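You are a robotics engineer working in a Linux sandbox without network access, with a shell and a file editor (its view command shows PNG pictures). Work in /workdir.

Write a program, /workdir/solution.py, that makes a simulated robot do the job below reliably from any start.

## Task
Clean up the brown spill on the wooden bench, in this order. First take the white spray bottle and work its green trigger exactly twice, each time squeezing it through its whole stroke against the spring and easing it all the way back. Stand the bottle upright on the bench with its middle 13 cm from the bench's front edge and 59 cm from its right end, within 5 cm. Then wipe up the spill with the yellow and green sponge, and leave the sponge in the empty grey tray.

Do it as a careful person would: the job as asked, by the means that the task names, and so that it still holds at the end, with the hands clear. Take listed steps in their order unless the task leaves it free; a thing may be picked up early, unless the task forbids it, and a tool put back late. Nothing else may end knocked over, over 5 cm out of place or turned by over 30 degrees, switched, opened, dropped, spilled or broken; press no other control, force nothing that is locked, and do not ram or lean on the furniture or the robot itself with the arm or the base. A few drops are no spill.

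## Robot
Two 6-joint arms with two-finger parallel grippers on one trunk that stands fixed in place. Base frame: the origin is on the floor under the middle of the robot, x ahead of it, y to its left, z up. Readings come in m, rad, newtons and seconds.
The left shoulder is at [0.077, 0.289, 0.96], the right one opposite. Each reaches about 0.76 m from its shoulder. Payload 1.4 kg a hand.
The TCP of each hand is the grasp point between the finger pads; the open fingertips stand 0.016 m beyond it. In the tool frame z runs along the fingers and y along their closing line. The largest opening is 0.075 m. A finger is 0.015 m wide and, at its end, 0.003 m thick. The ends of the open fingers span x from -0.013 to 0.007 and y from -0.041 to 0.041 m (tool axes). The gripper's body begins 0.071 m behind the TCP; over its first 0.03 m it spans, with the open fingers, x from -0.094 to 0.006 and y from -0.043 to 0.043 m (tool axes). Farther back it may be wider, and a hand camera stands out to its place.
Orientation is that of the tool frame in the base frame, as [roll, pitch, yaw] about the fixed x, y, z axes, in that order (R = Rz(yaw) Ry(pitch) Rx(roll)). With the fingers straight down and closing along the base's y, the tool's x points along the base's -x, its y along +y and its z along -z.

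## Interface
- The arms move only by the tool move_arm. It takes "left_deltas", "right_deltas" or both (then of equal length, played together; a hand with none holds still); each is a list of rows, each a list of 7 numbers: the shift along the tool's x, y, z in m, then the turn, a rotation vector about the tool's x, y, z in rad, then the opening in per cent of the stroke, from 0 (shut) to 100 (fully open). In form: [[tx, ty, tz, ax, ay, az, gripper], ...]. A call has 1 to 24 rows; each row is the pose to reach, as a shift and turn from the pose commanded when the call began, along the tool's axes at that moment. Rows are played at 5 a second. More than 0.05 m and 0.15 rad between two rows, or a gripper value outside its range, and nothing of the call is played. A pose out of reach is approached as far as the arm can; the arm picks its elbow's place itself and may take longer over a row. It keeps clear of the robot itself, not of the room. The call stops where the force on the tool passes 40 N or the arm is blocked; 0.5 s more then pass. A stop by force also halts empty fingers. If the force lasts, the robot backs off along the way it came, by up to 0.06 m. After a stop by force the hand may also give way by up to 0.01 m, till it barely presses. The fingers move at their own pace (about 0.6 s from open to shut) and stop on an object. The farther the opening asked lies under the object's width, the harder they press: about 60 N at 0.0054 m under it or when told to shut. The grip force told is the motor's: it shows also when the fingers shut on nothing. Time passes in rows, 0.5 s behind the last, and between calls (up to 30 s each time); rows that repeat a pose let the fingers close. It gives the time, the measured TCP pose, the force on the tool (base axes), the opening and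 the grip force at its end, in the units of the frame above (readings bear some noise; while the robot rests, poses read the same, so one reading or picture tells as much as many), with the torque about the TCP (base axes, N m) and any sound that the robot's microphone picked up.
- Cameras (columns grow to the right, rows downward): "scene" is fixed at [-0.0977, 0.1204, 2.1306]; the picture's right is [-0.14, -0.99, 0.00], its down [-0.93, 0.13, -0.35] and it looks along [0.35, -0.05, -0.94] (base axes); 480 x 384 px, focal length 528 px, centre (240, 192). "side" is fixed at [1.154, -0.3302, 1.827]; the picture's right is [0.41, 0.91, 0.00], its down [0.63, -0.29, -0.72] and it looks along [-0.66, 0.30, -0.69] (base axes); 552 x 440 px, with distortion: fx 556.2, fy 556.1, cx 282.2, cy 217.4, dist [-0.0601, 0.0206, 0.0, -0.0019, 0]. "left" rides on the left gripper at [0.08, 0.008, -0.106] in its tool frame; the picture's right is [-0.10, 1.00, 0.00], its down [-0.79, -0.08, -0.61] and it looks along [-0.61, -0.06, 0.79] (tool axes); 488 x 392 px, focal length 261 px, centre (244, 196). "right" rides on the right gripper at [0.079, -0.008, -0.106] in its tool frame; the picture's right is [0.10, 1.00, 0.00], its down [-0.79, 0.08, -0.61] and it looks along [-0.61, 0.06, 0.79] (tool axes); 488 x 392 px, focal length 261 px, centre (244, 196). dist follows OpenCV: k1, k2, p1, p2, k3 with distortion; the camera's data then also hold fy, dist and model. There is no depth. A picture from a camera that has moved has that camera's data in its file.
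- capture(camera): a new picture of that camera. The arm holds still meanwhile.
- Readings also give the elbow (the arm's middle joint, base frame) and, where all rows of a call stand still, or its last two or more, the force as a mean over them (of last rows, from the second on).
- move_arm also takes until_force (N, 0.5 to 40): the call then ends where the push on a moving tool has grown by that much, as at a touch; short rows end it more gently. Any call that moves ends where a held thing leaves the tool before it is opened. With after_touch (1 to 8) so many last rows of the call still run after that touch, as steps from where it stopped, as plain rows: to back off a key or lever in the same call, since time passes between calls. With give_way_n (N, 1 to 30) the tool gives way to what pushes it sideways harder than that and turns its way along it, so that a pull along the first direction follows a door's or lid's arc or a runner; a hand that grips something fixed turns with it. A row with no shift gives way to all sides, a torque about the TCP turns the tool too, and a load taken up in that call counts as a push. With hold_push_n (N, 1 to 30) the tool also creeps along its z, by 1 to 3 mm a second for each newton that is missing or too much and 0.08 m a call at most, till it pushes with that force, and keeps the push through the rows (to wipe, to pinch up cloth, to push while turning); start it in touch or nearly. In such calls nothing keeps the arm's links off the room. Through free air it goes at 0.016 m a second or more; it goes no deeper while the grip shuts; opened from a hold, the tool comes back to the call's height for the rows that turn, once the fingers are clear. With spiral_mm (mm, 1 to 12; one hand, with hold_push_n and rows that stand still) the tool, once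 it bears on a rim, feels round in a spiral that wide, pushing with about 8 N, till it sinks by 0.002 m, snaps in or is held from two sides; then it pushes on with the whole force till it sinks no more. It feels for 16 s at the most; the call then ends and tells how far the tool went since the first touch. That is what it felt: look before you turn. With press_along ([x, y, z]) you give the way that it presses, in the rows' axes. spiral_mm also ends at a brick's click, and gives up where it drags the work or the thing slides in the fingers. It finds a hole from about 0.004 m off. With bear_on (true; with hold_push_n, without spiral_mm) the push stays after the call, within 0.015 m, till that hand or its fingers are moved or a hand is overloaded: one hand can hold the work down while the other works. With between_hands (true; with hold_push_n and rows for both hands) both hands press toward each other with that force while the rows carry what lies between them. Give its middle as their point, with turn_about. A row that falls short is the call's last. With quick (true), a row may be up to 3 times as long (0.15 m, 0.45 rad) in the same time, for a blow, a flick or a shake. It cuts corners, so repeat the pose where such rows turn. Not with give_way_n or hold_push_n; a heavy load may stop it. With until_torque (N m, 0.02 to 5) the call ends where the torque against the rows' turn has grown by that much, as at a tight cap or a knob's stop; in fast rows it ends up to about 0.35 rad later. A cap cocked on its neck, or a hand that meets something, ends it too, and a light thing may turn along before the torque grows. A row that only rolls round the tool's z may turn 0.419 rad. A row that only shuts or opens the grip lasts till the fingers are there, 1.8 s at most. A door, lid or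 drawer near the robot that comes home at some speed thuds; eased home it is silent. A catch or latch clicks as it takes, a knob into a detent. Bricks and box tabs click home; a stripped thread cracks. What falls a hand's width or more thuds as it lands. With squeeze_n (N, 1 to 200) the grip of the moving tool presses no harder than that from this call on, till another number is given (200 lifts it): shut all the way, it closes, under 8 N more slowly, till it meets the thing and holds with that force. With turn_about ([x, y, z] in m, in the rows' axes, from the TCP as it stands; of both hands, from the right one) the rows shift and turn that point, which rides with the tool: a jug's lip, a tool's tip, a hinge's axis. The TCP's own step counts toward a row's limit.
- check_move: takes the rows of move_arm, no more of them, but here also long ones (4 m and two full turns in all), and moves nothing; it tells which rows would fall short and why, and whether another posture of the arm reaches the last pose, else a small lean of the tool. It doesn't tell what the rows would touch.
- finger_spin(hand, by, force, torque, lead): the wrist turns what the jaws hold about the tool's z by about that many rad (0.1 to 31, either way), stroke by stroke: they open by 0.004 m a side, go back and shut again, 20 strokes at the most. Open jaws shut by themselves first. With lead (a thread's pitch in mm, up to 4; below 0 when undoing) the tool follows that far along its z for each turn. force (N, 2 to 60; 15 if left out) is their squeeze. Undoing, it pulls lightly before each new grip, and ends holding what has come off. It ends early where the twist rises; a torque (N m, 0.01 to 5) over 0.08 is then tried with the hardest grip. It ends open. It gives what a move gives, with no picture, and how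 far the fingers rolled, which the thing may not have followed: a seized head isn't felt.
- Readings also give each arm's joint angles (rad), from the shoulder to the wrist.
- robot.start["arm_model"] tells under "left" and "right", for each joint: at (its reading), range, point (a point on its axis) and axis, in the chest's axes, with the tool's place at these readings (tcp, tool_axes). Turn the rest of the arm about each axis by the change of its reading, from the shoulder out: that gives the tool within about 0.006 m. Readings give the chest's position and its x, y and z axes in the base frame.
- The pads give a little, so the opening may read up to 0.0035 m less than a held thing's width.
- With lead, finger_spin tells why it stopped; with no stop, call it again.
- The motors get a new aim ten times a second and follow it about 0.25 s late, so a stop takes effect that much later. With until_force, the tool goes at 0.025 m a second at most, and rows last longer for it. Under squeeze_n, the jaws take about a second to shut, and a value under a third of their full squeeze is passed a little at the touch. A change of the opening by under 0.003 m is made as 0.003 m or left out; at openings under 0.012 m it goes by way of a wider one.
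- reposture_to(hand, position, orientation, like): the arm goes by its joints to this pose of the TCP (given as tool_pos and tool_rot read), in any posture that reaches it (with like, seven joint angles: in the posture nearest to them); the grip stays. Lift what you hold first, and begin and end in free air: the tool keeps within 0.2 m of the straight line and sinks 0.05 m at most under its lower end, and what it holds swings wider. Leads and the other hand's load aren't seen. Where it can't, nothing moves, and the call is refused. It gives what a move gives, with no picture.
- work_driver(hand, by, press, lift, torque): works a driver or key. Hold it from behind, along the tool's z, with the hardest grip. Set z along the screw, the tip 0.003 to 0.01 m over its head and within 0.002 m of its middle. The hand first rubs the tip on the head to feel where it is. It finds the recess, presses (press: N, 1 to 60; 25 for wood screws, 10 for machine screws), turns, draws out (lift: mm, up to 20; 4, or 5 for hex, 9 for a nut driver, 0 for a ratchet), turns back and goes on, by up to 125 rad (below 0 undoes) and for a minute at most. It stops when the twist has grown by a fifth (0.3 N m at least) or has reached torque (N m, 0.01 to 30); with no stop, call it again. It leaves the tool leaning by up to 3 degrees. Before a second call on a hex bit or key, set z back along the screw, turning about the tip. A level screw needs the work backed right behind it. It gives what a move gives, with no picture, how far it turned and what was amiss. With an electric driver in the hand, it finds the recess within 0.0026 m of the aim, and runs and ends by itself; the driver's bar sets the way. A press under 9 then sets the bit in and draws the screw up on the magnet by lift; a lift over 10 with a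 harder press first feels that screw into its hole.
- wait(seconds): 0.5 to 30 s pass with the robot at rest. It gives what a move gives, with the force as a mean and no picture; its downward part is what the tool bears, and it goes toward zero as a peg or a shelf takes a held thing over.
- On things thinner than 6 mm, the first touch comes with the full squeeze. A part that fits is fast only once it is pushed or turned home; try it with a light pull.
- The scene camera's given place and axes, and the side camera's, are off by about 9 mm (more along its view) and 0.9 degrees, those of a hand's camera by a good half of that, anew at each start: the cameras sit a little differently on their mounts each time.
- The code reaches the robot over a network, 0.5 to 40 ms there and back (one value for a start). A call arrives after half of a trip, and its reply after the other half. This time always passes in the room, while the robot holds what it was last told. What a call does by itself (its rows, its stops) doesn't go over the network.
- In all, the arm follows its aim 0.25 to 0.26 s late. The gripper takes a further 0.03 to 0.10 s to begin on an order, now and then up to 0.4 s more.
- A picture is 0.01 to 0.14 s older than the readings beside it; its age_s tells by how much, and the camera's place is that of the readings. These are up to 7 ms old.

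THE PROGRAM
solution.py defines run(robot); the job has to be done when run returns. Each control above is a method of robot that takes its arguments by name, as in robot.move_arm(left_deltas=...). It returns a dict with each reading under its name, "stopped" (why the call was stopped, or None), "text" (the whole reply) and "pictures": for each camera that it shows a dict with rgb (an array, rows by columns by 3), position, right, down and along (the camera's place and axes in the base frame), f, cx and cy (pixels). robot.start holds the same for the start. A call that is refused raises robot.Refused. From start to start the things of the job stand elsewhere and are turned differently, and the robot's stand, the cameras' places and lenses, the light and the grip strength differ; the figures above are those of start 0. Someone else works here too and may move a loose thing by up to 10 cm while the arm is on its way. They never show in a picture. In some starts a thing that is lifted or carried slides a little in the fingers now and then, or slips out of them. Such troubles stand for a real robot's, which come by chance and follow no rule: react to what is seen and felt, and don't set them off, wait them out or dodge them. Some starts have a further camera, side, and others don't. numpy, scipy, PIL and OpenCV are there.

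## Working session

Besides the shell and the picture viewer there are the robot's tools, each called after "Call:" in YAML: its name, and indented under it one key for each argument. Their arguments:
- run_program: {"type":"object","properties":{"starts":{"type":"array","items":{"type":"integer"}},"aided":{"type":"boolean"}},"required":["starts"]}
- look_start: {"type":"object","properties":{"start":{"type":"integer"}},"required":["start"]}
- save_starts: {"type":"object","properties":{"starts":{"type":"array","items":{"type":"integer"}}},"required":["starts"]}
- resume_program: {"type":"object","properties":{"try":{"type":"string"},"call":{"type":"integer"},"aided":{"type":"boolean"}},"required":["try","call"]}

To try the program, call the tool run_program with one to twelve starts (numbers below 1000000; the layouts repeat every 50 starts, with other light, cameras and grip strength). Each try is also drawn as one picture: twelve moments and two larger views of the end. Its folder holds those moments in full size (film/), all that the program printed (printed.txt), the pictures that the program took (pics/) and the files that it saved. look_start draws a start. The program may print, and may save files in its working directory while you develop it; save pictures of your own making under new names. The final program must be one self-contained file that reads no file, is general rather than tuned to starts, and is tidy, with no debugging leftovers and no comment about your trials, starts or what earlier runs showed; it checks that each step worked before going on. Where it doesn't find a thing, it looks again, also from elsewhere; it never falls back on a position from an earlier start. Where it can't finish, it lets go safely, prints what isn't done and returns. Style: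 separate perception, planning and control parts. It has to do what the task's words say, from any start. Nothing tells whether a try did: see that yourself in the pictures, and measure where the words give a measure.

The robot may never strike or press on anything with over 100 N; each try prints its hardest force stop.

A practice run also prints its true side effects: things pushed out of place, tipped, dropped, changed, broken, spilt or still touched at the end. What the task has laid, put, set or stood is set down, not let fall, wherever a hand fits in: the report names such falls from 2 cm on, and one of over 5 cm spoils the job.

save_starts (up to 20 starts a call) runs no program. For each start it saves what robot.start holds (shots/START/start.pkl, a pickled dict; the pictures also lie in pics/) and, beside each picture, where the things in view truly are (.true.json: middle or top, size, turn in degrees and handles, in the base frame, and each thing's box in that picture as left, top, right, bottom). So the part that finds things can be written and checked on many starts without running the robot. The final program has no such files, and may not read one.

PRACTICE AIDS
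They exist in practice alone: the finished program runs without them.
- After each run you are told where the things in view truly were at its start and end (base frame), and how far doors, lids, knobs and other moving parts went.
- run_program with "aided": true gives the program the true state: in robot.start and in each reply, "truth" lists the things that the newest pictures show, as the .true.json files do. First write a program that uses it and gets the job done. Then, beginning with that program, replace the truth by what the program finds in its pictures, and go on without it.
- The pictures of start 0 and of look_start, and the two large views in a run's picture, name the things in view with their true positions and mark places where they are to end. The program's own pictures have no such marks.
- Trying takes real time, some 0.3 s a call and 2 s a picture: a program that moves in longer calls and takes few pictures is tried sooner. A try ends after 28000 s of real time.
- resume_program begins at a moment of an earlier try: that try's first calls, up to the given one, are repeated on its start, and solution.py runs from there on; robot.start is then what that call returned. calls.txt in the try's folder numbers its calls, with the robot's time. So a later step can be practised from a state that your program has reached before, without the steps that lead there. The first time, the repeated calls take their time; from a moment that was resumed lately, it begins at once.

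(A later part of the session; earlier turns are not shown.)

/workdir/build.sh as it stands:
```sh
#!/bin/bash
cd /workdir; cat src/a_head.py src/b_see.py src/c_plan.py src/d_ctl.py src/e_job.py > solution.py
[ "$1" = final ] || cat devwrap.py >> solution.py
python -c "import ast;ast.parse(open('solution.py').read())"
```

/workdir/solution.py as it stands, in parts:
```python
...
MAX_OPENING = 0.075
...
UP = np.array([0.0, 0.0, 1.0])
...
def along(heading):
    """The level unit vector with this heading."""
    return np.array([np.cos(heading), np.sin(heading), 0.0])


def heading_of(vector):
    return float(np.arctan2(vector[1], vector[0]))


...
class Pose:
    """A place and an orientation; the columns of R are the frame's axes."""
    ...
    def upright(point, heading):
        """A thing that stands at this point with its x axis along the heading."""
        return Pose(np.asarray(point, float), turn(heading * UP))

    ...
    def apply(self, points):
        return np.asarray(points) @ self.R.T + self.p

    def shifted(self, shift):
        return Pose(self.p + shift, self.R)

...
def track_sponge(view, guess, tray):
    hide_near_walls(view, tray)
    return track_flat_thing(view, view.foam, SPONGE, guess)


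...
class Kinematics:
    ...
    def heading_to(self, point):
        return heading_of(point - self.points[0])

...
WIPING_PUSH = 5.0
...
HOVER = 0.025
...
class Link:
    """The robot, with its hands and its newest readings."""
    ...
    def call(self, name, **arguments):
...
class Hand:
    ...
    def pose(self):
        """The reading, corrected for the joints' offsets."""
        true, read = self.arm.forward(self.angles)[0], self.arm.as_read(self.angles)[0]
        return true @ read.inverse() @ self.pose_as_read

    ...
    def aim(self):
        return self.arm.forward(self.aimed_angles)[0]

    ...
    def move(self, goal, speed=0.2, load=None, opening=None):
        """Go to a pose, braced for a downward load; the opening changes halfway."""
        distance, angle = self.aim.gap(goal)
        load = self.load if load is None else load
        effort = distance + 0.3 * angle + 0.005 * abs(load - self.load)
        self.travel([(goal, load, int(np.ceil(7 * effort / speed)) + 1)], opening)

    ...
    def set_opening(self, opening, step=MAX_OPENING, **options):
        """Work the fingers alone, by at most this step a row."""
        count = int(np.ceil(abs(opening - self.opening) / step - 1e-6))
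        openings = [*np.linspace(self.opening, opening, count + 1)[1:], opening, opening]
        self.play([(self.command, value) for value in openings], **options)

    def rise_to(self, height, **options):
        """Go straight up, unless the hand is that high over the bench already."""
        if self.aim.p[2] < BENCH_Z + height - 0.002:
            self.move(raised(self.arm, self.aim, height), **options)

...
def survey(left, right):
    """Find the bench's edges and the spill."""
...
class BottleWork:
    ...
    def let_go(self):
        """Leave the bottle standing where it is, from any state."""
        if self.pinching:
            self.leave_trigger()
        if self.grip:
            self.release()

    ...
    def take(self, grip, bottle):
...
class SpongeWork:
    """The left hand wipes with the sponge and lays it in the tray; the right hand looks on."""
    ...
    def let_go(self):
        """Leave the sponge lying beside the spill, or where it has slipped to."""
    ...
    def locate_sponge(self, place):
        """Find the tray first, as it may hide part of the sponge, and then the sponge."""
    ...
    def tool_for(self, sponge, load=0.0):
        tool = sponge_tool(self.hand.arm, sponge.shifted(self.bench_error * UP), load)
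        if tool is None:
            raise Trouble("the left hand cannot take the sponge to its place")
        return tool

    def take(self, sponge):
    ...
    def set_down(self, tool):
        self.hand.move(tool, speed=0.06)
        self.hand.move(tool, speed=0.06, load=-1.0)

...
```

```bash
cd /workdir; python lg.py runs/038_start205 130 166 ls; python nv.py runs/038_start205 v/a.png 4 0.65 120 170
```

```text
130 move l5 |[0.504 0.186 0.746] h11 d62 w=0.0749 ff=0 F=[-6  1  2]
131 move l3 squ=10.0 |[0.506 0.185 0.747] h10 d61 w=0.0406 ff=6 F=[-3  1  2]
132 move l3 |[0.501 0.187 0.758] h12 d63 w=0.0374 ff=6 F=[ 0  0 -3]
133 move l15 |[0.579 0.117 0.774] h-26 d62 w=0.0374 ff=6 F=[-12   4   2]
134 move l6 |[0.57  0.119 0.746] h-27 d64 w=0.0378 ff=7 F=[-4  1  6]
135 move l8 |[0.529 0.02  0.745] h-18 d62 w=0.0378 ff=7 F=[-7 10  6]
136 move l8 |[0.567 0.097 0.744] h-34 d62 w=0.0378 ff=7 F=[-4 -2  5]
137 move l8 |[0.546 0.014 0.745] h-17 d62 w=0.0378 ff=7 F=[-3  7  6]
138 move l8 |[0.583 0.086 0.744] h-36 d62 w=0.0378 ff=7 F=[-2 -3  4]
139 move l8 |[0.564 0.007 0.745] h-18 d63 w=0.0378 ff=8 F=[-4  6  6]
140 move l8 |[0.6   0.077 0.744] h-35 d62 w=0.0378 ff=7 F=[-8  0  6]
141 move l8 |[0.565 0.004 0.745] h-19 d62 w=0.0378 ff=7 F=[-10  10   6]
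142 move l8 |[0.588 0.079 0.743] h-35 d61 w=0.0378 ff=8 F=[ 3 -7  2]
143 move l8 |[0.539 0.018 0.744] h-18 d60 w=0.0378 ff=7 F=[4 2 4]
144 move l8 |[0.581 0.085 0.744] h-35 d63 w=0.0378 ff=7 F=[-9 -1  5]
145 move l5 |[0.588 0.105 0.755] h-29 d64 w=0.0374 ff=6 F=[-1  0 -4]
146 move l8 |[0.535 0.169 0.764] h-16 d63 w=0.0374 ff=6 F=[ 7 -2 -2]
147 move r23 |[0.535 0.169 0.764] h-16 d63 w=0.0374 ff=6 F=[ 4 -2 -2]
148 capt cam=right
149 move r23 |[0.535 0.17  0.764] h-16 d63 w=0.0374 ff=6 F=[ 3 -1 -2]
150 move l13 |[0.514 0.252 0.805] h14 d63 w=0.0374 ff=6 F=[ 2 -1 -2]
151 move l21 |[0.474 0.405 0.814] h66 d61 w=0.0374 ff=6 F=[-4 -1 -1]
152 capt cam=left
153 move l5 |[0.493 0.444 0.813] h67 d61 w=0.0374 ff=6 F=[-6 -2  0]
154 move l9 |[0.498 0.445 0.757] h66 d61 w=0.0374 ff=6 F=[-1 -1  2]
155 move l2 |[0.497 0.445 0.756] h66 d61 w=0.0374 ff=6 F=[-1  0  2]
156 move l15 |[0.494 0.444 0.752] h67 d61 w=0.0749 ff=0 F=[-1  0  2]
157 wait sec=1.0 |[0.493 0.444 0.752] h67 d61 w=0.0749 ff=0 F=[-1  0  1]
158 move l7 |[0.491 0.443 0.804] h69 d62 w=0.0749 ff=0 F=[ 0 -1 -4]
159 move l4 |[0.492 0.443 0.884] h69 d62 w=0.0749 ff=0 F=[-2 -1 -3]
160 move l15 |[0.36  0.403 0.956] h20 d63 w=0.0749 ff=0 F=[3 0 2] heard thud, thud
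161 capt cam=left
162 move l7 |[0.441 0.431 0.859] h19 d68 w=0.0749 ff=0 F=[-4 -1  0]
163 capt cam=left
164 move l7 |[0.359 0.403 0.954] h19 d64 w=0.0749 ff=0 F=[2 0 0]
165 capt cam=left
166 move l5 |[0.318 0.408 0.979] h23 d74 w=0.0749 ff=0 F=[ 0 -1 -1]
121 find_sponge [0.517 0.187 0.738] h=9 lean=0.7 o=0.96 e=62.7
123 find_sponge [0.516 0.187 0.742] h=8 lean=1.7 o=0.96 e=63.3
126 track_sponge [0.514 0.186 0.743] h=8 lean=2.0 o=0.97 e=55.6
129 track_sponge [0.516 0.187 0.742] h=9 lean=2.3 o=0.96 e=50.0
148 find_stain [] 1.0
152 track_tray [0.501 0.452 0.742] h=64 lean=0.0 o=0.98 e=70.6
161 find_tray [0.497 0.451 0.74 ] h=63 lean=0.6 o=0.98 e=168.3
163 find_tray [0.498 0.448 0.743] h=63 lean=0.5 o=0.98 e=170.8
165 find_sponge None
167 find_sponge None
169 find_sponge None
```

View /workdir/runs/038_start205/film.png

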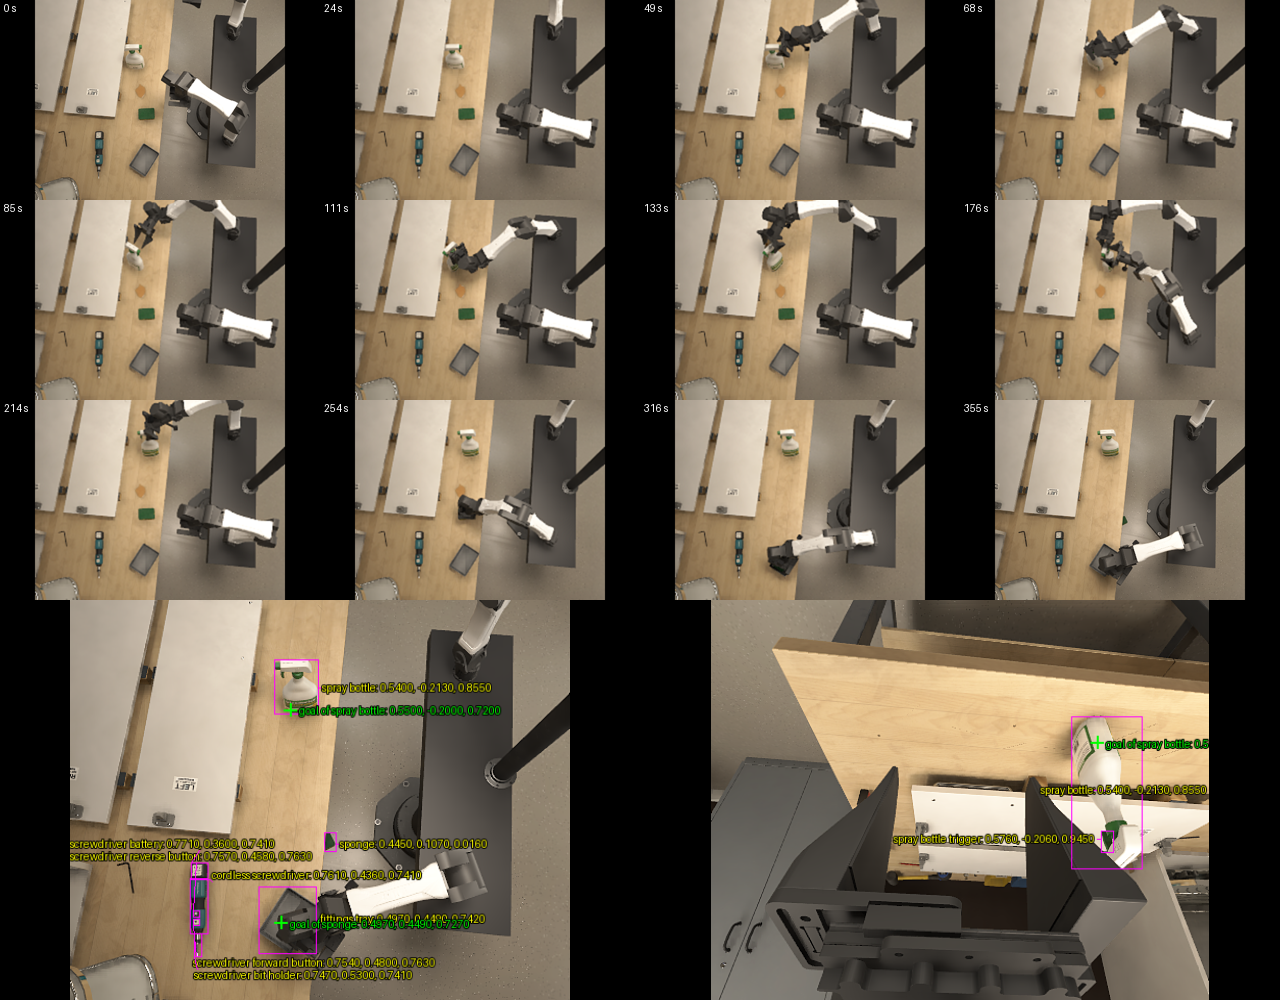

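```bash
cd /workdir; python nv.py runs/038_start205 v/a.png 3 0.85 126 163 >/dev/null; ls runs/038_start205/film runs/038_start205/pics | head -80 | tr '\n' ' '; cat > t44.py <<'E'
import pickle,sys,glob,numpy as np
for run in sys.argv[1:]:
    log=pickle.load(open(run+'/log.pkl','rb'))
    ii=[i for i,(n,k,r) in enumerate(log) if k.get('squeeze_n')==10]
    jj=[i for i,(n,k,r) in enumerate(log) if n=='wait']
    if not ii or not jj: continue
    i,j=ii[0],jj[0]
    w=lambda a: log[a][2]['left_gripper_width']; ff=lambda a: log[a][2]['left_finger_force']
    print(run[5:],'w',w(i),w(i+1),w(j-2),'ff',ff(i),ff(i+1),'z',log[i][2]['left_tool_pos'][2],log[j-2][2]['left_tool_pos'][2],log[j][2]['left_tool_pos'][2],'F',log[j][2].get('left_mean force',log[j][2]['left_force']))
E
python t44.py runs/03[78]_*
```

```text
runs/038_start205/film: 00_0s.png 01_24s.png 02_49s.png 03_68s.png 04_85s.png 05_111s.png 06_133s.png 07_176s.png 08_214s.png 09_254s.png 10_316s.png 11_355s.png  runs/038_start205/pics: 000_left.json 000_left.png 000_right.json 000_right.png 000_scene.json 000_scene.png 000_side.json 000_side.png 005_right.json 005_right.png 007_right.json 007_right.png 011_left.json 011_left.png 014_left.json 014_left.png 018_right.json 018_right.png 021_right.json 021_right.png 026_right.json 026_right.png 031_right.json 031_right.png 048_right.json 048_right.png 056_right.json 056_right.png 060_right.json 060_right.png 079_right.json 079_right.png 086_right.json 086_right.png 091_right.json 091_right.png 105_left.json 105_left.png 109_left.json 109_left.png 112_left.json 112_left.png 139_right.json 139_right.png 143_left.json 143_left.png 145_left.json 145_left.png 147_left.json 147_left.png 150_left.json 150_left.png 152_left.json 152_left.png 155_left.json 155_left.png 158_left.json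 158_left.png 180_right.json 180_right.png 185_left.json 185_left.png 195_left.json 195_left.png 197_left.json 037_start133 w 0.0437 0.0408 0.041 ff 6.0 6.6 z 0.7494 0.7542 0.754 F [-0.4, 0.2, 2.07]
037_start134 w 0.0388 0.0357 0.0329 ff 5.9 6.2 z 0.7566 0.7637 0.7598 F [-0.17, 0.01, 1.64]
037_start135 w 0.0399 0.0371 0.0371 ff 7.1 6.4 z 0.7506 0.7591 0.7551 F [-4.38, -1.16, 1.42]
037_start136 w 0.0446 0.0389 0.0391 ff 5.9 6.1 z 0.7435 0.7502 0.7478 F [-0.03, 0.0, 1.22]
037_start137 w 0.038 0.0351 0.0351 ff 6.4 6.5 z 0.75 0.7591 0.7565 F [-3.87, -1.42, 1.47]
037_start138 w 0.0365 0.0337 0.0337 ff 6.4 6.4 z 0.7518 0.7599 0.7597 F [-0.99, -0.14, 2.07]
037_start139 w 0.0416 0.0388 0.0388 ff 5.7 6.2 z 0.749 0.7567 0.757 F [1.58, -0.29, 0.17]
037_start140 w 0.0356 0.0328 0.0295 ff 6.3 6.2 z 0.7625 0.7718 0.7724 F [-0.24, -0.03, 0.49]
037_start141 w 0.0424 0.0412 0.0413 ff 6.3 5.3 z 0.75 0.7567 0.7537 F [-1.23, -0.46, 1.52]
037_start142 w 0.0437 0.0437 0.0385 ff 7.7 7.1 z 0.736 0.747 0.7461 F [0.24, -0.23, 1.6]
037_start143 w 0.0375 0.0345 0.0347 ff 5.8 6.0 z 0.7557 0.7633 0.7604 F [-0.93, 0.14, 1.27]
037_start144 w 0.0437 0.0411 0.0411 ff 6.4 6.4 z 0.7441 0.7518 0.7483 F [-0.15, 0.08, 1.33]
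038_start145 w 0.0429 0.0429 0.0429 ff 6.7 5.5 z 0.7383 0.7449 0.7439 F [-0.61, 0.35, 1.37]
038_start146 w 0.0458 0.0412 0.0412 ff 6.7 6.4 z 0.7366 0.7459 0.7448 F [-2.36, -0.3, 1.4]
038_start147 w 0.0443 0.0399 0.0399 ff 5.5 6.5 z 0.7487 0.7559 0.7532 F [-1.43, -0.21, 1.68]
038_start148 w 0.0457 0.043 0.043 ff 5.9 6.0 z 0.7444 0.7502 0.7492 F [0.83, 0.22, 1.23]
038_start149 w 0.0403 0.0374 0.0374 ff 7.0 6.9 z 0.7411 0.7525 0.7464 F [-1.38, -0.67, 1.37]
038_start200 w 0.0378 0.035 0.035 ff 5.9 6.2 z 0.7607 0.7674 0.765 F [-0.87, -0.34, 1.39]
038_start201 w 0.0425 0.0367 0.0367 ff 6.7 6.2 z 0.7511 0.758 0.7547 F [-3.78, -0.56, 1.35]
038_start202 w 0.0455 0.0429 0.0429 ff 6.2 6.4 z 0.7441 0.7463 0.7435 F [-1.46, 0.08, 1.14]
038_start203 w 0.0438 0.041 0.041 ff 6.0 6.1 z 0.7482 0.7542 0.7515 F [-0.22, -0.52, 1.55]
038_start204 w 0.0412 0.0382 0.0382 ff 6.1 5.8 z 0.7506 0.7581 0.7547 F [0.46, -0.22, 1.05]
038_start205 w 0.0406 0.0374 0.0374 ff 6.3 6.0 z 0.7472 0.756 0.7524 F [-1.23, -0.29, 1.18]
038_start206 w 0.0435 0.0406 0.0406 ff 6.3 5.9 z 0.7469 0.755 0.7519 F [2.48, -0.28, 0.83]
```

View /workdir/v/a.png

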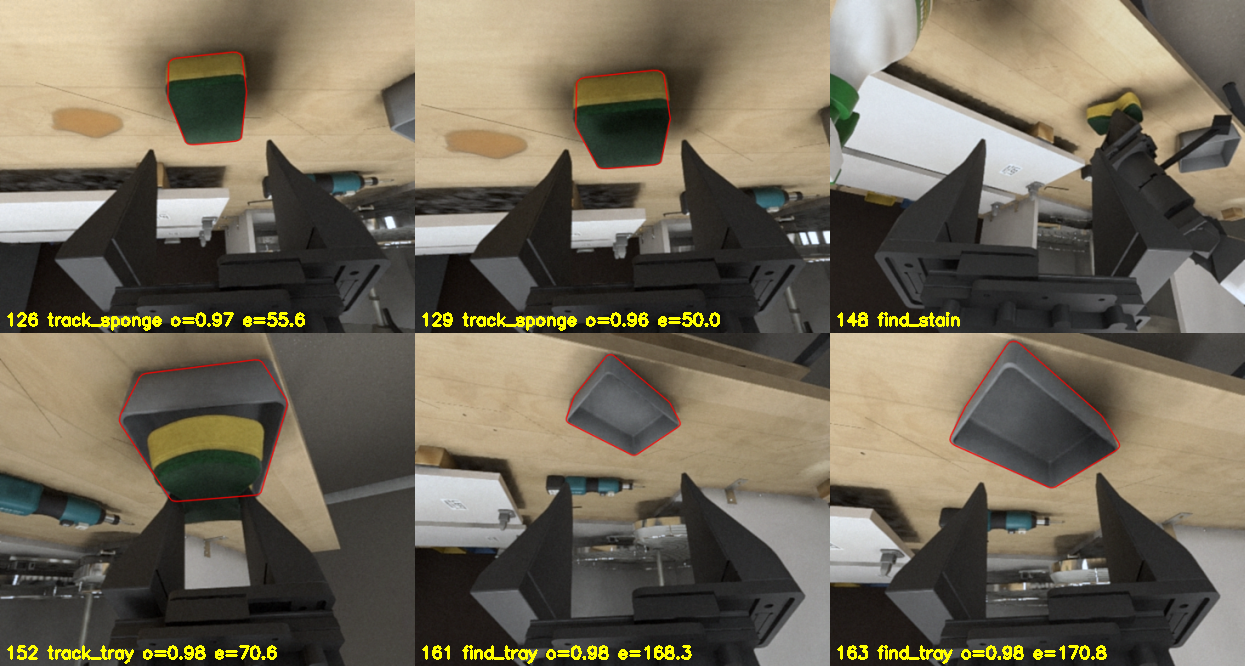

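```bash
cd /workdir; sed -n 150,163p runs/038_start205/calls.txt | cut -c1-160; python - <<'E'
import pickle
log=pickle.load(open('runs/038_start205/log.pkl','rb'))
for i in (155,156,157,158,159): 
    print(i,log[i][0]); 
    for k,v in log[i][1].items():
        print(k, [[round(x,3) for x in r] for r in v] if isinstance(v,list) else v)
print(log[156][2]['text'][:1500])
E
```

```text
150 299.1 s move_arm
151 303.9 s move_arm
152 303.9 s capture
153 305.4 s move_arm
154 307.8 s move_arm
155 308.7 s move_arm
156 312.6 s move_arm
157 314.1 s wait
158 316.0 s move_arm
159 317.3 s move_arm
160 320.9 s move_arm
161 320.9 s capture
162 322.9 s move_arm
163 322.9 s capture
155 move_arm
left_deltas [[0.002, 0.001, 0.001, -0.004, 0.006, 0.003, 0.0], [0.004, 0.002, 0.002, -0.007, 0.011, 0.005, 0.0]]
156 move_arm
left_deltas [[0.0, 0.0, 0.0, -0.0, 0.0, 0.0, 7.692], [0.0, 0.0, 0.0, -0.0, 0.0, 0.0, 15.385], [0.0, 0.0, 0.0, -0.0, 0.0, 0.0, 23.077], [0.0, 0.0, 0.0, -0.0, 0.0, 0.0, 30.769], [0.0, 0.0, 0.0, -0.0, 0.0, 0.0, 38.462], [0.0, 0.0, 0.0, -0.0, 0.0, 0.0, 46.154], [0.0, 0.0, 0.0, -0.0, 0.0, 0.0, 53.846], [0.0, 0.0, 0.0, -0.0, 0.0, 0.0, 61.538], [0.0, 0.0, 0.0, -0.0, 0.0, 0.0, 69.231], [0.0, 0.0, 0.0, -0.0, 0.0, 0.0, 76.923], [0.0, 0.0, 0.0, -0.0, 0.0, 0.0, 84.615], [0.0, 0.0, 0.0, -0.0, 0.0, 0.0, 92.308], [0.0, 0.0, 0.0, -0.0, 0.0, 0.0, 100.0], [0.0, 0.0, 0.0, -0.0, 0.0, 0.0, 100.0], [0.0, 0.0, 0.0, -0.0, 0.0, 0.0, 100.0]]
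157 wait
seconds 1.0
158 move_arm
left_deltas [[-0.002, -0.0, -0.004, 0.0, -0.001, -0.0, 100.0], [-0.007, -0.0, -0.012, 0.001, -0.002, -0.001, 100.0], [-0.013, -0.0, -0.022, 0.003, -0.004, -0.002, 100.0], [-0.02, -0.0, -0.034, 0.004, -0.007, -0.003, 100.0], [-0.027, -0.001, -0.044, 0.006, -0.009, -0.004, 100.0], [-0.031, -0.001, -0.052, 0.007, -0.011, -0.005, 100.0], [-0.033, -0.001, -0.056, 0.007, -0.011, -0.005, 100.0]]
159 move_arm
left_deltas [[-0.007, 0.0, -0.012, 0.0, -0.0, -0.0, 100.0], [-0.02, 0.001, -0.035, 0.0, -0.0, -0.0, 100.0], [-0.033, 0.001, -0.059, 0.0, -0.0, -0.0, 100.0], [-0.039, 0.002, -0.071, 0.0, -0.0, -0.0, 100.0]]
t: 312.6
left_tool_pos: [0.4936, 0.4437, 0.7524]
left_tool_rot: [3.109, 0.499, -2.041]
left_force: [-1.4, -0.8, 0.9]
left_mean force: [-1.03, -0.5, 1.51]
left_wrist_torque: [0.06, -0.01, 0.01]
left_gripper_width: 0.0749
left_finger_force: 0.0
left_joint angles: [-0.244, 0.803, 0.0, 1.663, 0.36, 1.965, 0.803]
left_elbow: [0.264, 0.3509, 1.143]
right_tool_pos: [0.2812, -0.4974, 1.0621]
right_tool_rot: [-3.094, 0.379, -3.096]
right_force: [-1.2, 2.5, -1.2]
right_mean force: [-1.13, 2.31, -2.02]
right_wrist_torque: [0.02, -0.03, -0.02]
right_gripper_width: 0.0749
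right_finger_force: 0.0
right_joint angles: [-0.759, -0.019, 0.0, 1.51, 1.347, 1.335, -0.759]
right_elbow: [0.071, -0.31, 1.224]
left joints allow a turn about the tool's z of: [2.967, -1.222]
chest position: [0.0, 0.0, 0.96]
chest axes: [[1.0, 0.0, 0.0], [0.0, 1.0, 0.0], [0.0, 0.0, 1.0]]
```

```bash
cd /workdir; cat > probe1.py <<'E'
import pickle,numpy as np,cv2
def run(robot):
    ims=[]
    def look(tag):
        r=robot.capture(camera='left'); im=np.array(r['pictures']['left']['rgb'])[...,::-1].copy(); cv2.putText(im,tag,(5,20),0,0.6,(0,255,255),2); ims.append(im)
        for t in r.get('truth') or []:
            if t['name']=='sponge': print(tag,r['left_tool_pos'],r['left_gripper_width'],{k:v for k,v in t.items() if k not in('name','box')})
    look('start')
    for g in (55,65,75,85,100):
        robot.move_arm(left_deltas=[[0,0,0,0,0,0,g]]*2); look(f'g{g}')
    robot.wait(seconds=1.0); look('wait')
    for i in range(5):
        robot.move_arm(left_deltas=[[-0.004,0,-0.007,0,0,0,100],[-0.008,0,-0.014,0,0,0,100]]); look(f'up{i}')
    cv2.imwrite('m.png',np.vstack([np.hstack(ims[i:i+4]) for i in range(0,12,4)]))
E
cp probe1.py solution.py
```

```text
(no output)
```

Call:
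resume_program:
  try: "038_start205"
  call: 155
  aided: true

```text
start 205: the program crashed; ended at 309 s after 1 calls; force stops 0; side effects: sponge is still touched; picture: runs/039_start205/film.png
truly, at the start (base frame, m): spray bottle trigger middle [0.58, -0.123, 0.945], turned to -0.0 degrees (shut 0.0, open 20.0); spray bottle middle [0.616, -0.12, 0.855], turned 5.0 degrees; bench front strip top [0.55, 0.1, 0.72], turned -90.0 degrees; sponge middle [0.517, 0.186, 0.736]; fittings tray middle [0.498, 0.448, 0.742], turned 153.0 degrees
truly, at the end (base frame, m): spray bottle trigger middle [0.576, -0.206, 0.945], turned to -0.0 degrees (shut 0.0, open 20.0); spray bottle middle [0.54, -0.213, 0.855], turned -170.0 degrees; bench front strip top [0.55, 0.1, 0.72], turned -90.0 degrees; sponge middle [0.504, 0.458, 0.742]; fittings tray middle [0.498, 0.448, 0.742], turned 153.0 degrees; screwdriver forward button middle [0.754, 0.48, 0.763], slid to -0.0 (shut 0.0, open 0.003); screwdriver reverse button middle [0.757, 0.458, 0.763], slid to -0.0 (shut 0.0, open 0.003); cordless screwdriver middle [0.761, 0.436, 0.741], turned 8.0 degrees; screwdriver bit holder middle [0.747, 0.53, 0.741], turned to 0.0 degrees (shut 0.0, open 360.0); screwdriver battery middle [0.771, 0.36, 0.741], turned 8.0 degrees
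truly, parts that move: spray bottle trigger turns from 0 (shut) to 20 (open) degrees: -0 at the start, -0 to 20 on the way, -0 at the end; screwdriver reverse button slides from 0 (shut) to 3 (open) mm: -0 at the start, -0 to -0 on the way, -0 at the end; screwdriver forward button slides from 0 (shut) to 3 (open) mm: -0 at the start, -0 to -0 on the way, -0 at the end; screwdriver bit holder turns from 0 (shut) to 360 (open) degrees: 0 at the start, 0 to 0 on the way, 0 at the end
Traceback (most recent call last):
  File "solution.py", line 8, in run
    look('start')
    ~~~~^^^^^^^^^
  File "solution.py", line 7, in look
    if t['name']=='sponge': print(tag,r['left_tool_pos'],r['left_gripper_width'],{k:v for k,v in t.items() if k not in('name','box')})
                                      ~^^^^^^^^^^^^^^^^^
KeyError: 'left_tool_pos'
```

```bash
cd /workdir; sed -i "s/print(tag,r\['left_tool_pos'\],r\['left_gripper_width'\],/print(tag,/" probe1.py; cp probe1.py solution.py
```

```text
(no output)
```

Call:
resume_program:
  try: "038_start205"
  call: 155
  aided: true

```text
start 205: the program ran to its end; ended at 320 s after 23 calls; force stops 0; side effects: sponge is still touched; picture: runs/040_start205/film.png
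truly, at the start (base frame, m): spray bottle trigger middle [0.58, -0.123, 0.945], turned to -0.0 degrees (shut 0.0, open 20.0); spray bottle middle [0.616, -0.12, 0.855], turned 5.0 degrees; bench front strip top [0.55, 0.1, 0.72], turned -90.0 degrees; sponge middle [0.517, 0.186, 0.736]; fittings tray middle [0.498, 0.448, 0.742], turned 153.0 degrees
truly, at the end (base frame, m): spray bottle trigger middle [0.576, -0.206, 0.945], turned to -0.0 degrees (shut 0.0, open 20.0); spray bottle middle [0.54, -0.213, 0.855], turned -170.0 degrees; bench front strip top [0.55, 0.1, 0.72], turned -90.0 degrees; sponge middle [0.507, 0.456, 0.787]; fittings tray middle [0.497, 0.448, 0.742], turned 153.0 degrees; screwdriver forward button middle [0.754, 0.48, 0.763], slid to -0.0 (shut 0.0, open 0.003); screwdriver reverse button middle [0.757, 0.458, 0.763], slid to -0.0 (shut 0.0, open 0.003); cordless screwdriver middle [0.761, 0.436, 0.741], turned 8.0 degrees; screwdriver bit holder middle [0.747, 0.53, 0.741], turned to 0.0 degrees (shut 0.0, open 360.0); screwdriver battery middle [0.771, 0.36, 0.741], turned 8.0 degrees
truly, parts that move: spray bottle trigger turns from 0 (shut) to 20 (open) degrees: -0 at the start, -0 to -0 on the way, -0 at the end; screwdriver forward button slides from 0 (shut) to 3 (open) mm: -0 at the start, -0 to -0 on the way, -0 at the end; screwdriver reverse button slides from 0 (shut) to 3 (open) mm: -0 at the start, -0 to -0 on the way, -0 at the end; screwdriver bit holder turns from 0 (shut) to 360 (open) degrees: 0 at the start, 0 to 0 on the way, 0 at the end
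start {'centre': [0.504, 0.458, 0.742], 'corners': [[0.551, 0.483, 0.729], [0.495, 0.51, 0.728], [0.457, 0.434, 0.73], [0.514, 0.407, 0.732]], 'top_z': 0.76}
g55 {'centre': [0.504, 0.458, 0.742], 'corners': [[0.551, 0.483, 0.729], [0.495, 0.511, 0.728], [0.457, 0.434, 0.73], [0.514, 0.406, 0.731]], 'top_z': 0.76}
g65 {'centre': [0.504, 0.458, 0.742], 'corners': [[0.551, 0.484, 0.729], [0.496, 0.511, 0.754], [0.457, 0.432, 0.729], [0.513, 0.405, 0.731]], 'top_z': 0.76}
g75 {'centre': [0.503, 0.458, 0.743], 'corners': [[0.55, 0.485, 0.73], [0.496, 0.512, 0.755], [0.457, 0.431, 0.73], [0.512, 0.405, 0.731]], 'top_z': 0.76}
g85 {'centre': [0.503, 0.458, 0.74], 'corners': [[0.55, 0.486, 0.753], [0.495, 0.511, 0.753], [0.457, 0.43, 0.753], [0.511, 0.405, 0.727]], 'top_z': 0.756}
g100 {'centre': [0.503, 0.458, 0.74], 'corners': [[0.55, 0.486, 0.753], [0.496, 0.511, 0.753], [0.457, 0.43, 0.753], [0.511, 0.405, 0.741]], 'top_z': 0.756}
wait {'centre': [0.503, 0.458, 0.74], 'corners': [[0.55, 0.486, 0.753], [0.496, 0.511, 0.753], [0.457, 0.43, 0.753], [0.511, 0.405, 0.741]], 'top_z': 0.756}
up0 {'centre': [0.5, 0.458, 0.74], 'corners': [[0.548, 0.482, 0.741], [0.496, 0.512, 0.753], [0.451, 0.434, 0.753], [0.504, 0.404, 0.727]], 'top_z': 0.756}
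up1 {'centre': [0.499, 0.455, 0.745], 'corners': [[0.547, 0.482, 0.737], [0.49, 0.51, 0.752], [0.45, 0.429, 0.752], [0.508, 0.401, 0.738]], 'top_z': 0.766}
up2 {'centre': [0.505, 0.455, 0.755], 'corners': [[0.558, 0.473, 0.75], [0.504, 0.51, 0.749], [0.453, 0.437, 0.76], [0.507, 0.4, 0.76]], 'top_z': 0.785}
up3 {'centre': [0.506, 0.455, 0.77], 'corners': [[0.558, 0.474, 0.766], [0.505, 0.511, 0.765], [0.454, 0.437, 0.775], [0.508, 0.4, 0.775]], 'top_z': 0.8}
up4 {'centre': [0.507, 0.456, 0.787], 'corners': [[0.56, 0.474, 0.783], [0.506, 0.511, 0.782], [0.455, 0.438, 0.792], [0.509, 0.401, 0.792]], 'top_z': 0.817}
```

View /workdir/runs/040_start205/m.png

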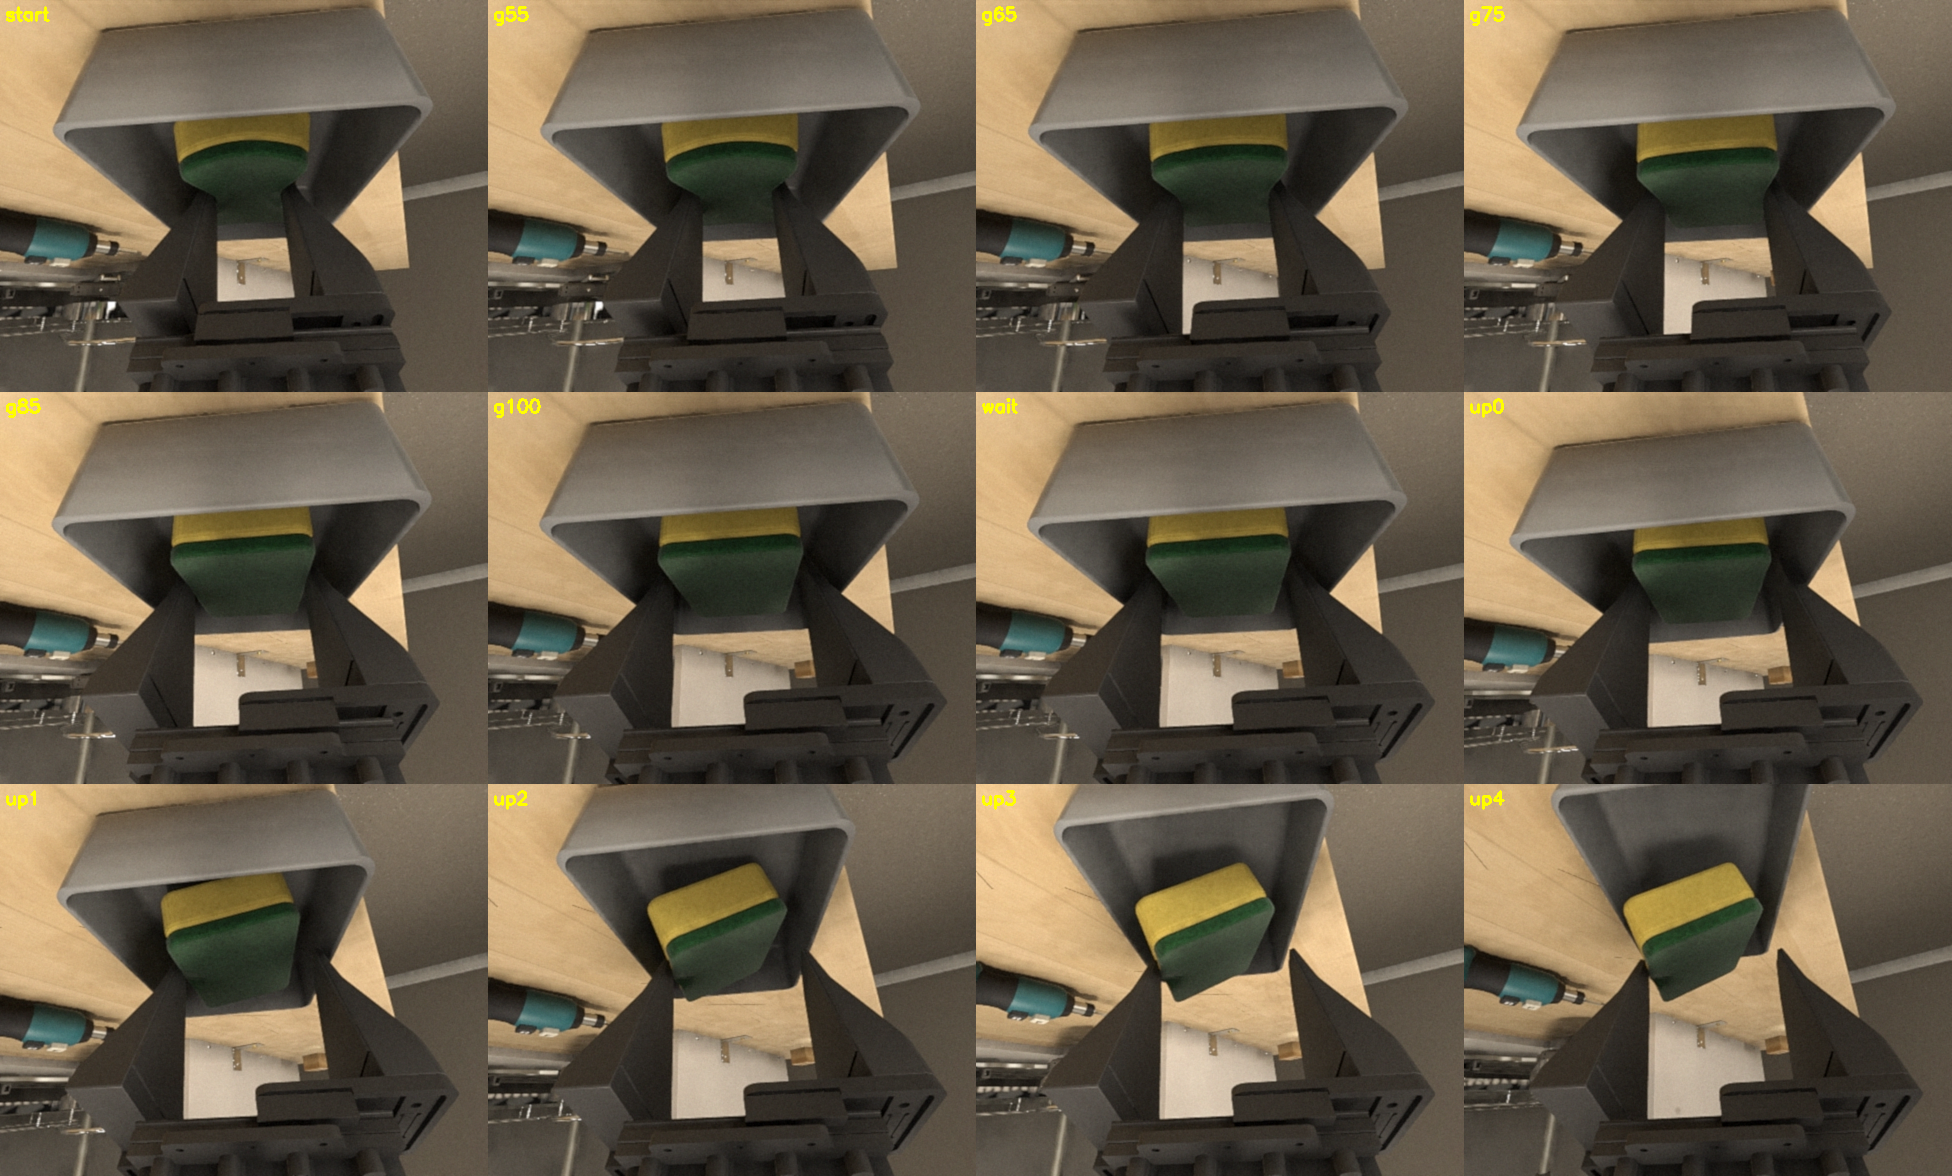

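```bash
cd /workdir; ./build.sh final; cp solution.py lib_final.py; cat > probe2.py <<'E'

def run(robot):
    np.set_printoptions(suppress=True,precision=3,linewidth=200)
    from scipy.spatial.transform import Rotation as Ro
    state={'r':robot.start,'g':0}
    def mv(shifts,g=None,**k):
        R=Ro.from_euler('xyz',state['r']['left_tool_rot']).as_matrix()
        g=state['g'] if g is None else g; state['g']=g
        state['r']=robot.move_arm(left_deltas=[[*map(float,R.T@np.array(s)),0,0,0,g] for s in shifts],**k)
    def tell(tag):
        r=robot.capture(camera='left')
        s=[t for t in r['truth'] if t['name']=='sponge']
        print(tag,np.array(state['r']['left_tool_pos']),state['r']['left_gripper_width'],s[0]['centre'] if s else None,s[0]['top_z'] if s else None)
        return s[0]['top_z']>0.762 if s else None
    def line(v,n): return [np.array(v)*(i+1)/n for i in range(n)]
    def opening():
        for g in (60,70,80,90,100): mv([(0,0,0)],g)
    R=Ro.from_euler('xyz',state['r']['left_tool_rot']).as_matrix(); fwd=along(heading_of(R[:,2])); lft=np.cross(UP,fwd)
    opening(); tell('open')
    def up(): mv(line(0.066*UP,7)); return tell('  up')
    def down(): mv(line(-0.066*UP,7)); tell('  down')
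    up()
    for i in range(3): robot.wait(seconds=5); tell('waited')
    down()
    print('slide back'); mv(line(-0.02*fwd,4)); tell('  slid'); mv(line(0.02*fwd,4))
    if not up(): return
    down(); print('slide fwd'); mv(line(0.02*fwd,4)); tell('  slid'); mv(line(-0.02*fwd,4))
    if not up(): return
    down(); print('regrip'); mv([(0,0,0)]*4,60); tell('  shut'); opening()
    if not up(): return
    print('shake'); mv([0.01*lft,-0.01*lft]*3+[(0,0,0)]); 
    if not tell('  shaken'): return
    print('shut'); mv([(0,0,0)]*4,0); tell('  shut'); opening(); tell('  open')
E
cat lib_final.py probe2.py > solution.py
```

```text
(no output)
```

Call:
resume_program:
  try: "038_start205"
  call: 155
  aided: true

```text
start 205: the program ran to its end; ended at 338 s after 21 calls; force stops 0; side effects: none; picture: runs/041_start205/film.png
truly, at the start (base frame, m): spray bottle trigger middle [0.58, -0.123, 0.945], turned to -0.0 degrees (shut 0.0, open 20.0); spray bottle middle [0.616, -0.12, 0.855], turned 5.0 degrees; bench front strip top [0.55, 0.1, 0.72], turned -90.0 degrees; sponge middle [0.517, 0.186, 0.736]; fittings tray middle [0.498, 0.448, 0.742], turned 153.0 degrees
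truly, at the end (base frame, m): spray bottle trigger middle [0.576, -0.206, 0.945], turned to -0.0 degrees (shut 0.0, open 20.0); spray bottle middle [0.54, -0.213, 0.855], turned -170.0 degrees; bench front strip top [0.55, 0.1, 0.72], turned -90.0 degrees; sponge middle [0.502, 0.46, 0.74]; fittings tray middle [0.494, 0.448, 0.742], turned 153.0 degrees; screwdriver forward button middle [0.754, 0.48, 0.763], slid to -0.0 (shut 0.0, open 0.003); screwdriver reverse button middle [0.757, 0.458, 0.763], slid to -0.0 (shut 0.0, open 0.003); cordless screwdriver middle [0.761, 0.436, 0.741], turned 8.0 degrees; screwdriver bit holder middle [0.747, 0.53, 0.741], turned to 0.0 degrees (shut 0.0, open 360.0); screwdriver battery middle [0.771, 0.36, 0.741], turned 8.0 degrees
truly, parts that move: spray bottle trigger turns from 0 (shut) to 20 (open) degrees: -0 at the start, -0 to -0 on the way, -0 at the end; screwdriver forward button slides from 0 (shut) to 3 (open) mm: -0 at the start, -0 to -0 on the way, -0 at the end; screwdriver reverse button slides from 0 (shut) to 3 (open) mm: -0 at the start, -0 to -0 on the way, -0 at the end; screwdriver bit holder turns from 0 (shut) to 360 (open) degrees: 0 at the start, 0 to 0 on the way, 0 at the end
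open [0.493 0.443 0.752] 0.0749 [0.499, 0.456, 0.74] 0.756
  up [0.487 0.442 0.805] 0.0749 [0.503, 0.457, 0.776] 0.801
waited [0.487 0.442 0.805] 0.0749 [0.503, 0.457, 0.777] 0.801
waited [0.487 0.442 0.805] 0.0749 [0.503, 0.457, 0.778] 0.802
waited [0.487 0.442 0.805] 0.0749 [0.503, 0.457, 0.778] 0.803
  down [0.498 0.445 0.755] 0.0749 [0.509, 0.459, 0.741] 0.758
slide back
  slid [0.483 0.426 0.743] 0.0749 [0.503, 0.46, 0.74] 0.756
  up [0.49  0.442 0.806] 0.0749 [0.502, 0.46, 0.74] 0.756
```

```bash
cd /workdir; cat > probe3.py <<'E'

def run(robot):
    import pickle
    np.set_printoptions(suppress=True,precision=3,linewidth=200)
    link=Link(robot); left,right=link.hands
    site=survey(left,right); W=SpongeWork(left,right,site); hand=left
    rng=np.random.default_rng(int(1e4*abs(site.spill[0])))
    sponge=W.locate_sponge(site.spill+(-0.04,0.2,0)).pose
    home=site.spill+(-0.02,0.075,0)
    saved=[]; count=collections.Counter()
    def lifted():
        r=link.call('capture',camera='left'); view=hand.camera.view(r['pictures']['left'],hand.pose,hand.width)
        s=[t for t in r['truth'] if t['name']=='sponge']
        hangs=bool(s and s[0]['top_z']>0.762)
        if hangs or len(saved)<6: saved.append((hangs,view.pose.p,view.pose.R,view.rgb.clip(0,255).astype(np.uint8),view.clear>.5,view.focal,view.centre,hand.pose.p,hand.pose.R,s))
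        return hangs,view
    def slide(tool,d):
        hand.move(tool.shifted(d*along(heading_of(tool.R[:,2]))),speed=0.06,load=0.0)
    try:
      for cycle in range(45):
        try:
            W.take(sponge)
            frame=Pose.upright(home+rng.uniform(-.01,.01,3)*(1,1,0),hand.arm.heading_to(home))
            path=[W.tool_for(Pose(frame.apply((x,(-1)**i*0.04,0)),frame.R),-WIPING_PUSH) for i,x in enumerate(0.02*np.array([-1,0,1,0,-1]))]
            hand.move(path[0].shifted(HOVER*UP),speed=.15); hand.move(path[0],speed=.08,load=-WIPING_PUSH)
            for t in path[1:]: hand.move(t,speed=.14)
            hand.move(hand.aim.shifted(HOVER*UP),speed=.1,load=0.0)
            tool=W.tool_for(frame); hand.move(tool.shifted(HOVER*UP),speed=.15); W.set_down(tool)
            hand.set_opening(MAX_OPENING,step=0.006)
            hand.rise_to(0.1,speed=.08,load=0.0)
            hangs,view=lifted(); count['cycles']+=1
            if hangs:
                story=[]
                for d in (0.02,-0.02,0.03,-0.03):
                    hand.move(tool,speed=.06); slide(tool,d); hand.rise_to(0.1,speed=.08,load=0.0)
                    hangs,view=lifted(); story.append((d,hangs))
                    if not hangs: break
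                print('cycle',cycle,'snag',story)
                if hangs: break
            seen=track_sponge(view,frame,W.tray)
            if seen: sponge=seen.pose
            else:
                count['untracked']+=1; hand.rise_to(0.18); sponge=W.locate_sponge(home).pose
        except Setback as s:
            print('setback',cycle,s); W.let_go(); sponge=W.locate_sponge(home).pose
    except Trouble as t: print('trouble',t)
    print(dict(count)); pickle.dump(saved,open('saved.pkl','wb'))
E
cat lib_final.py probe3.py > solution.py
```

```text
(no output)
```

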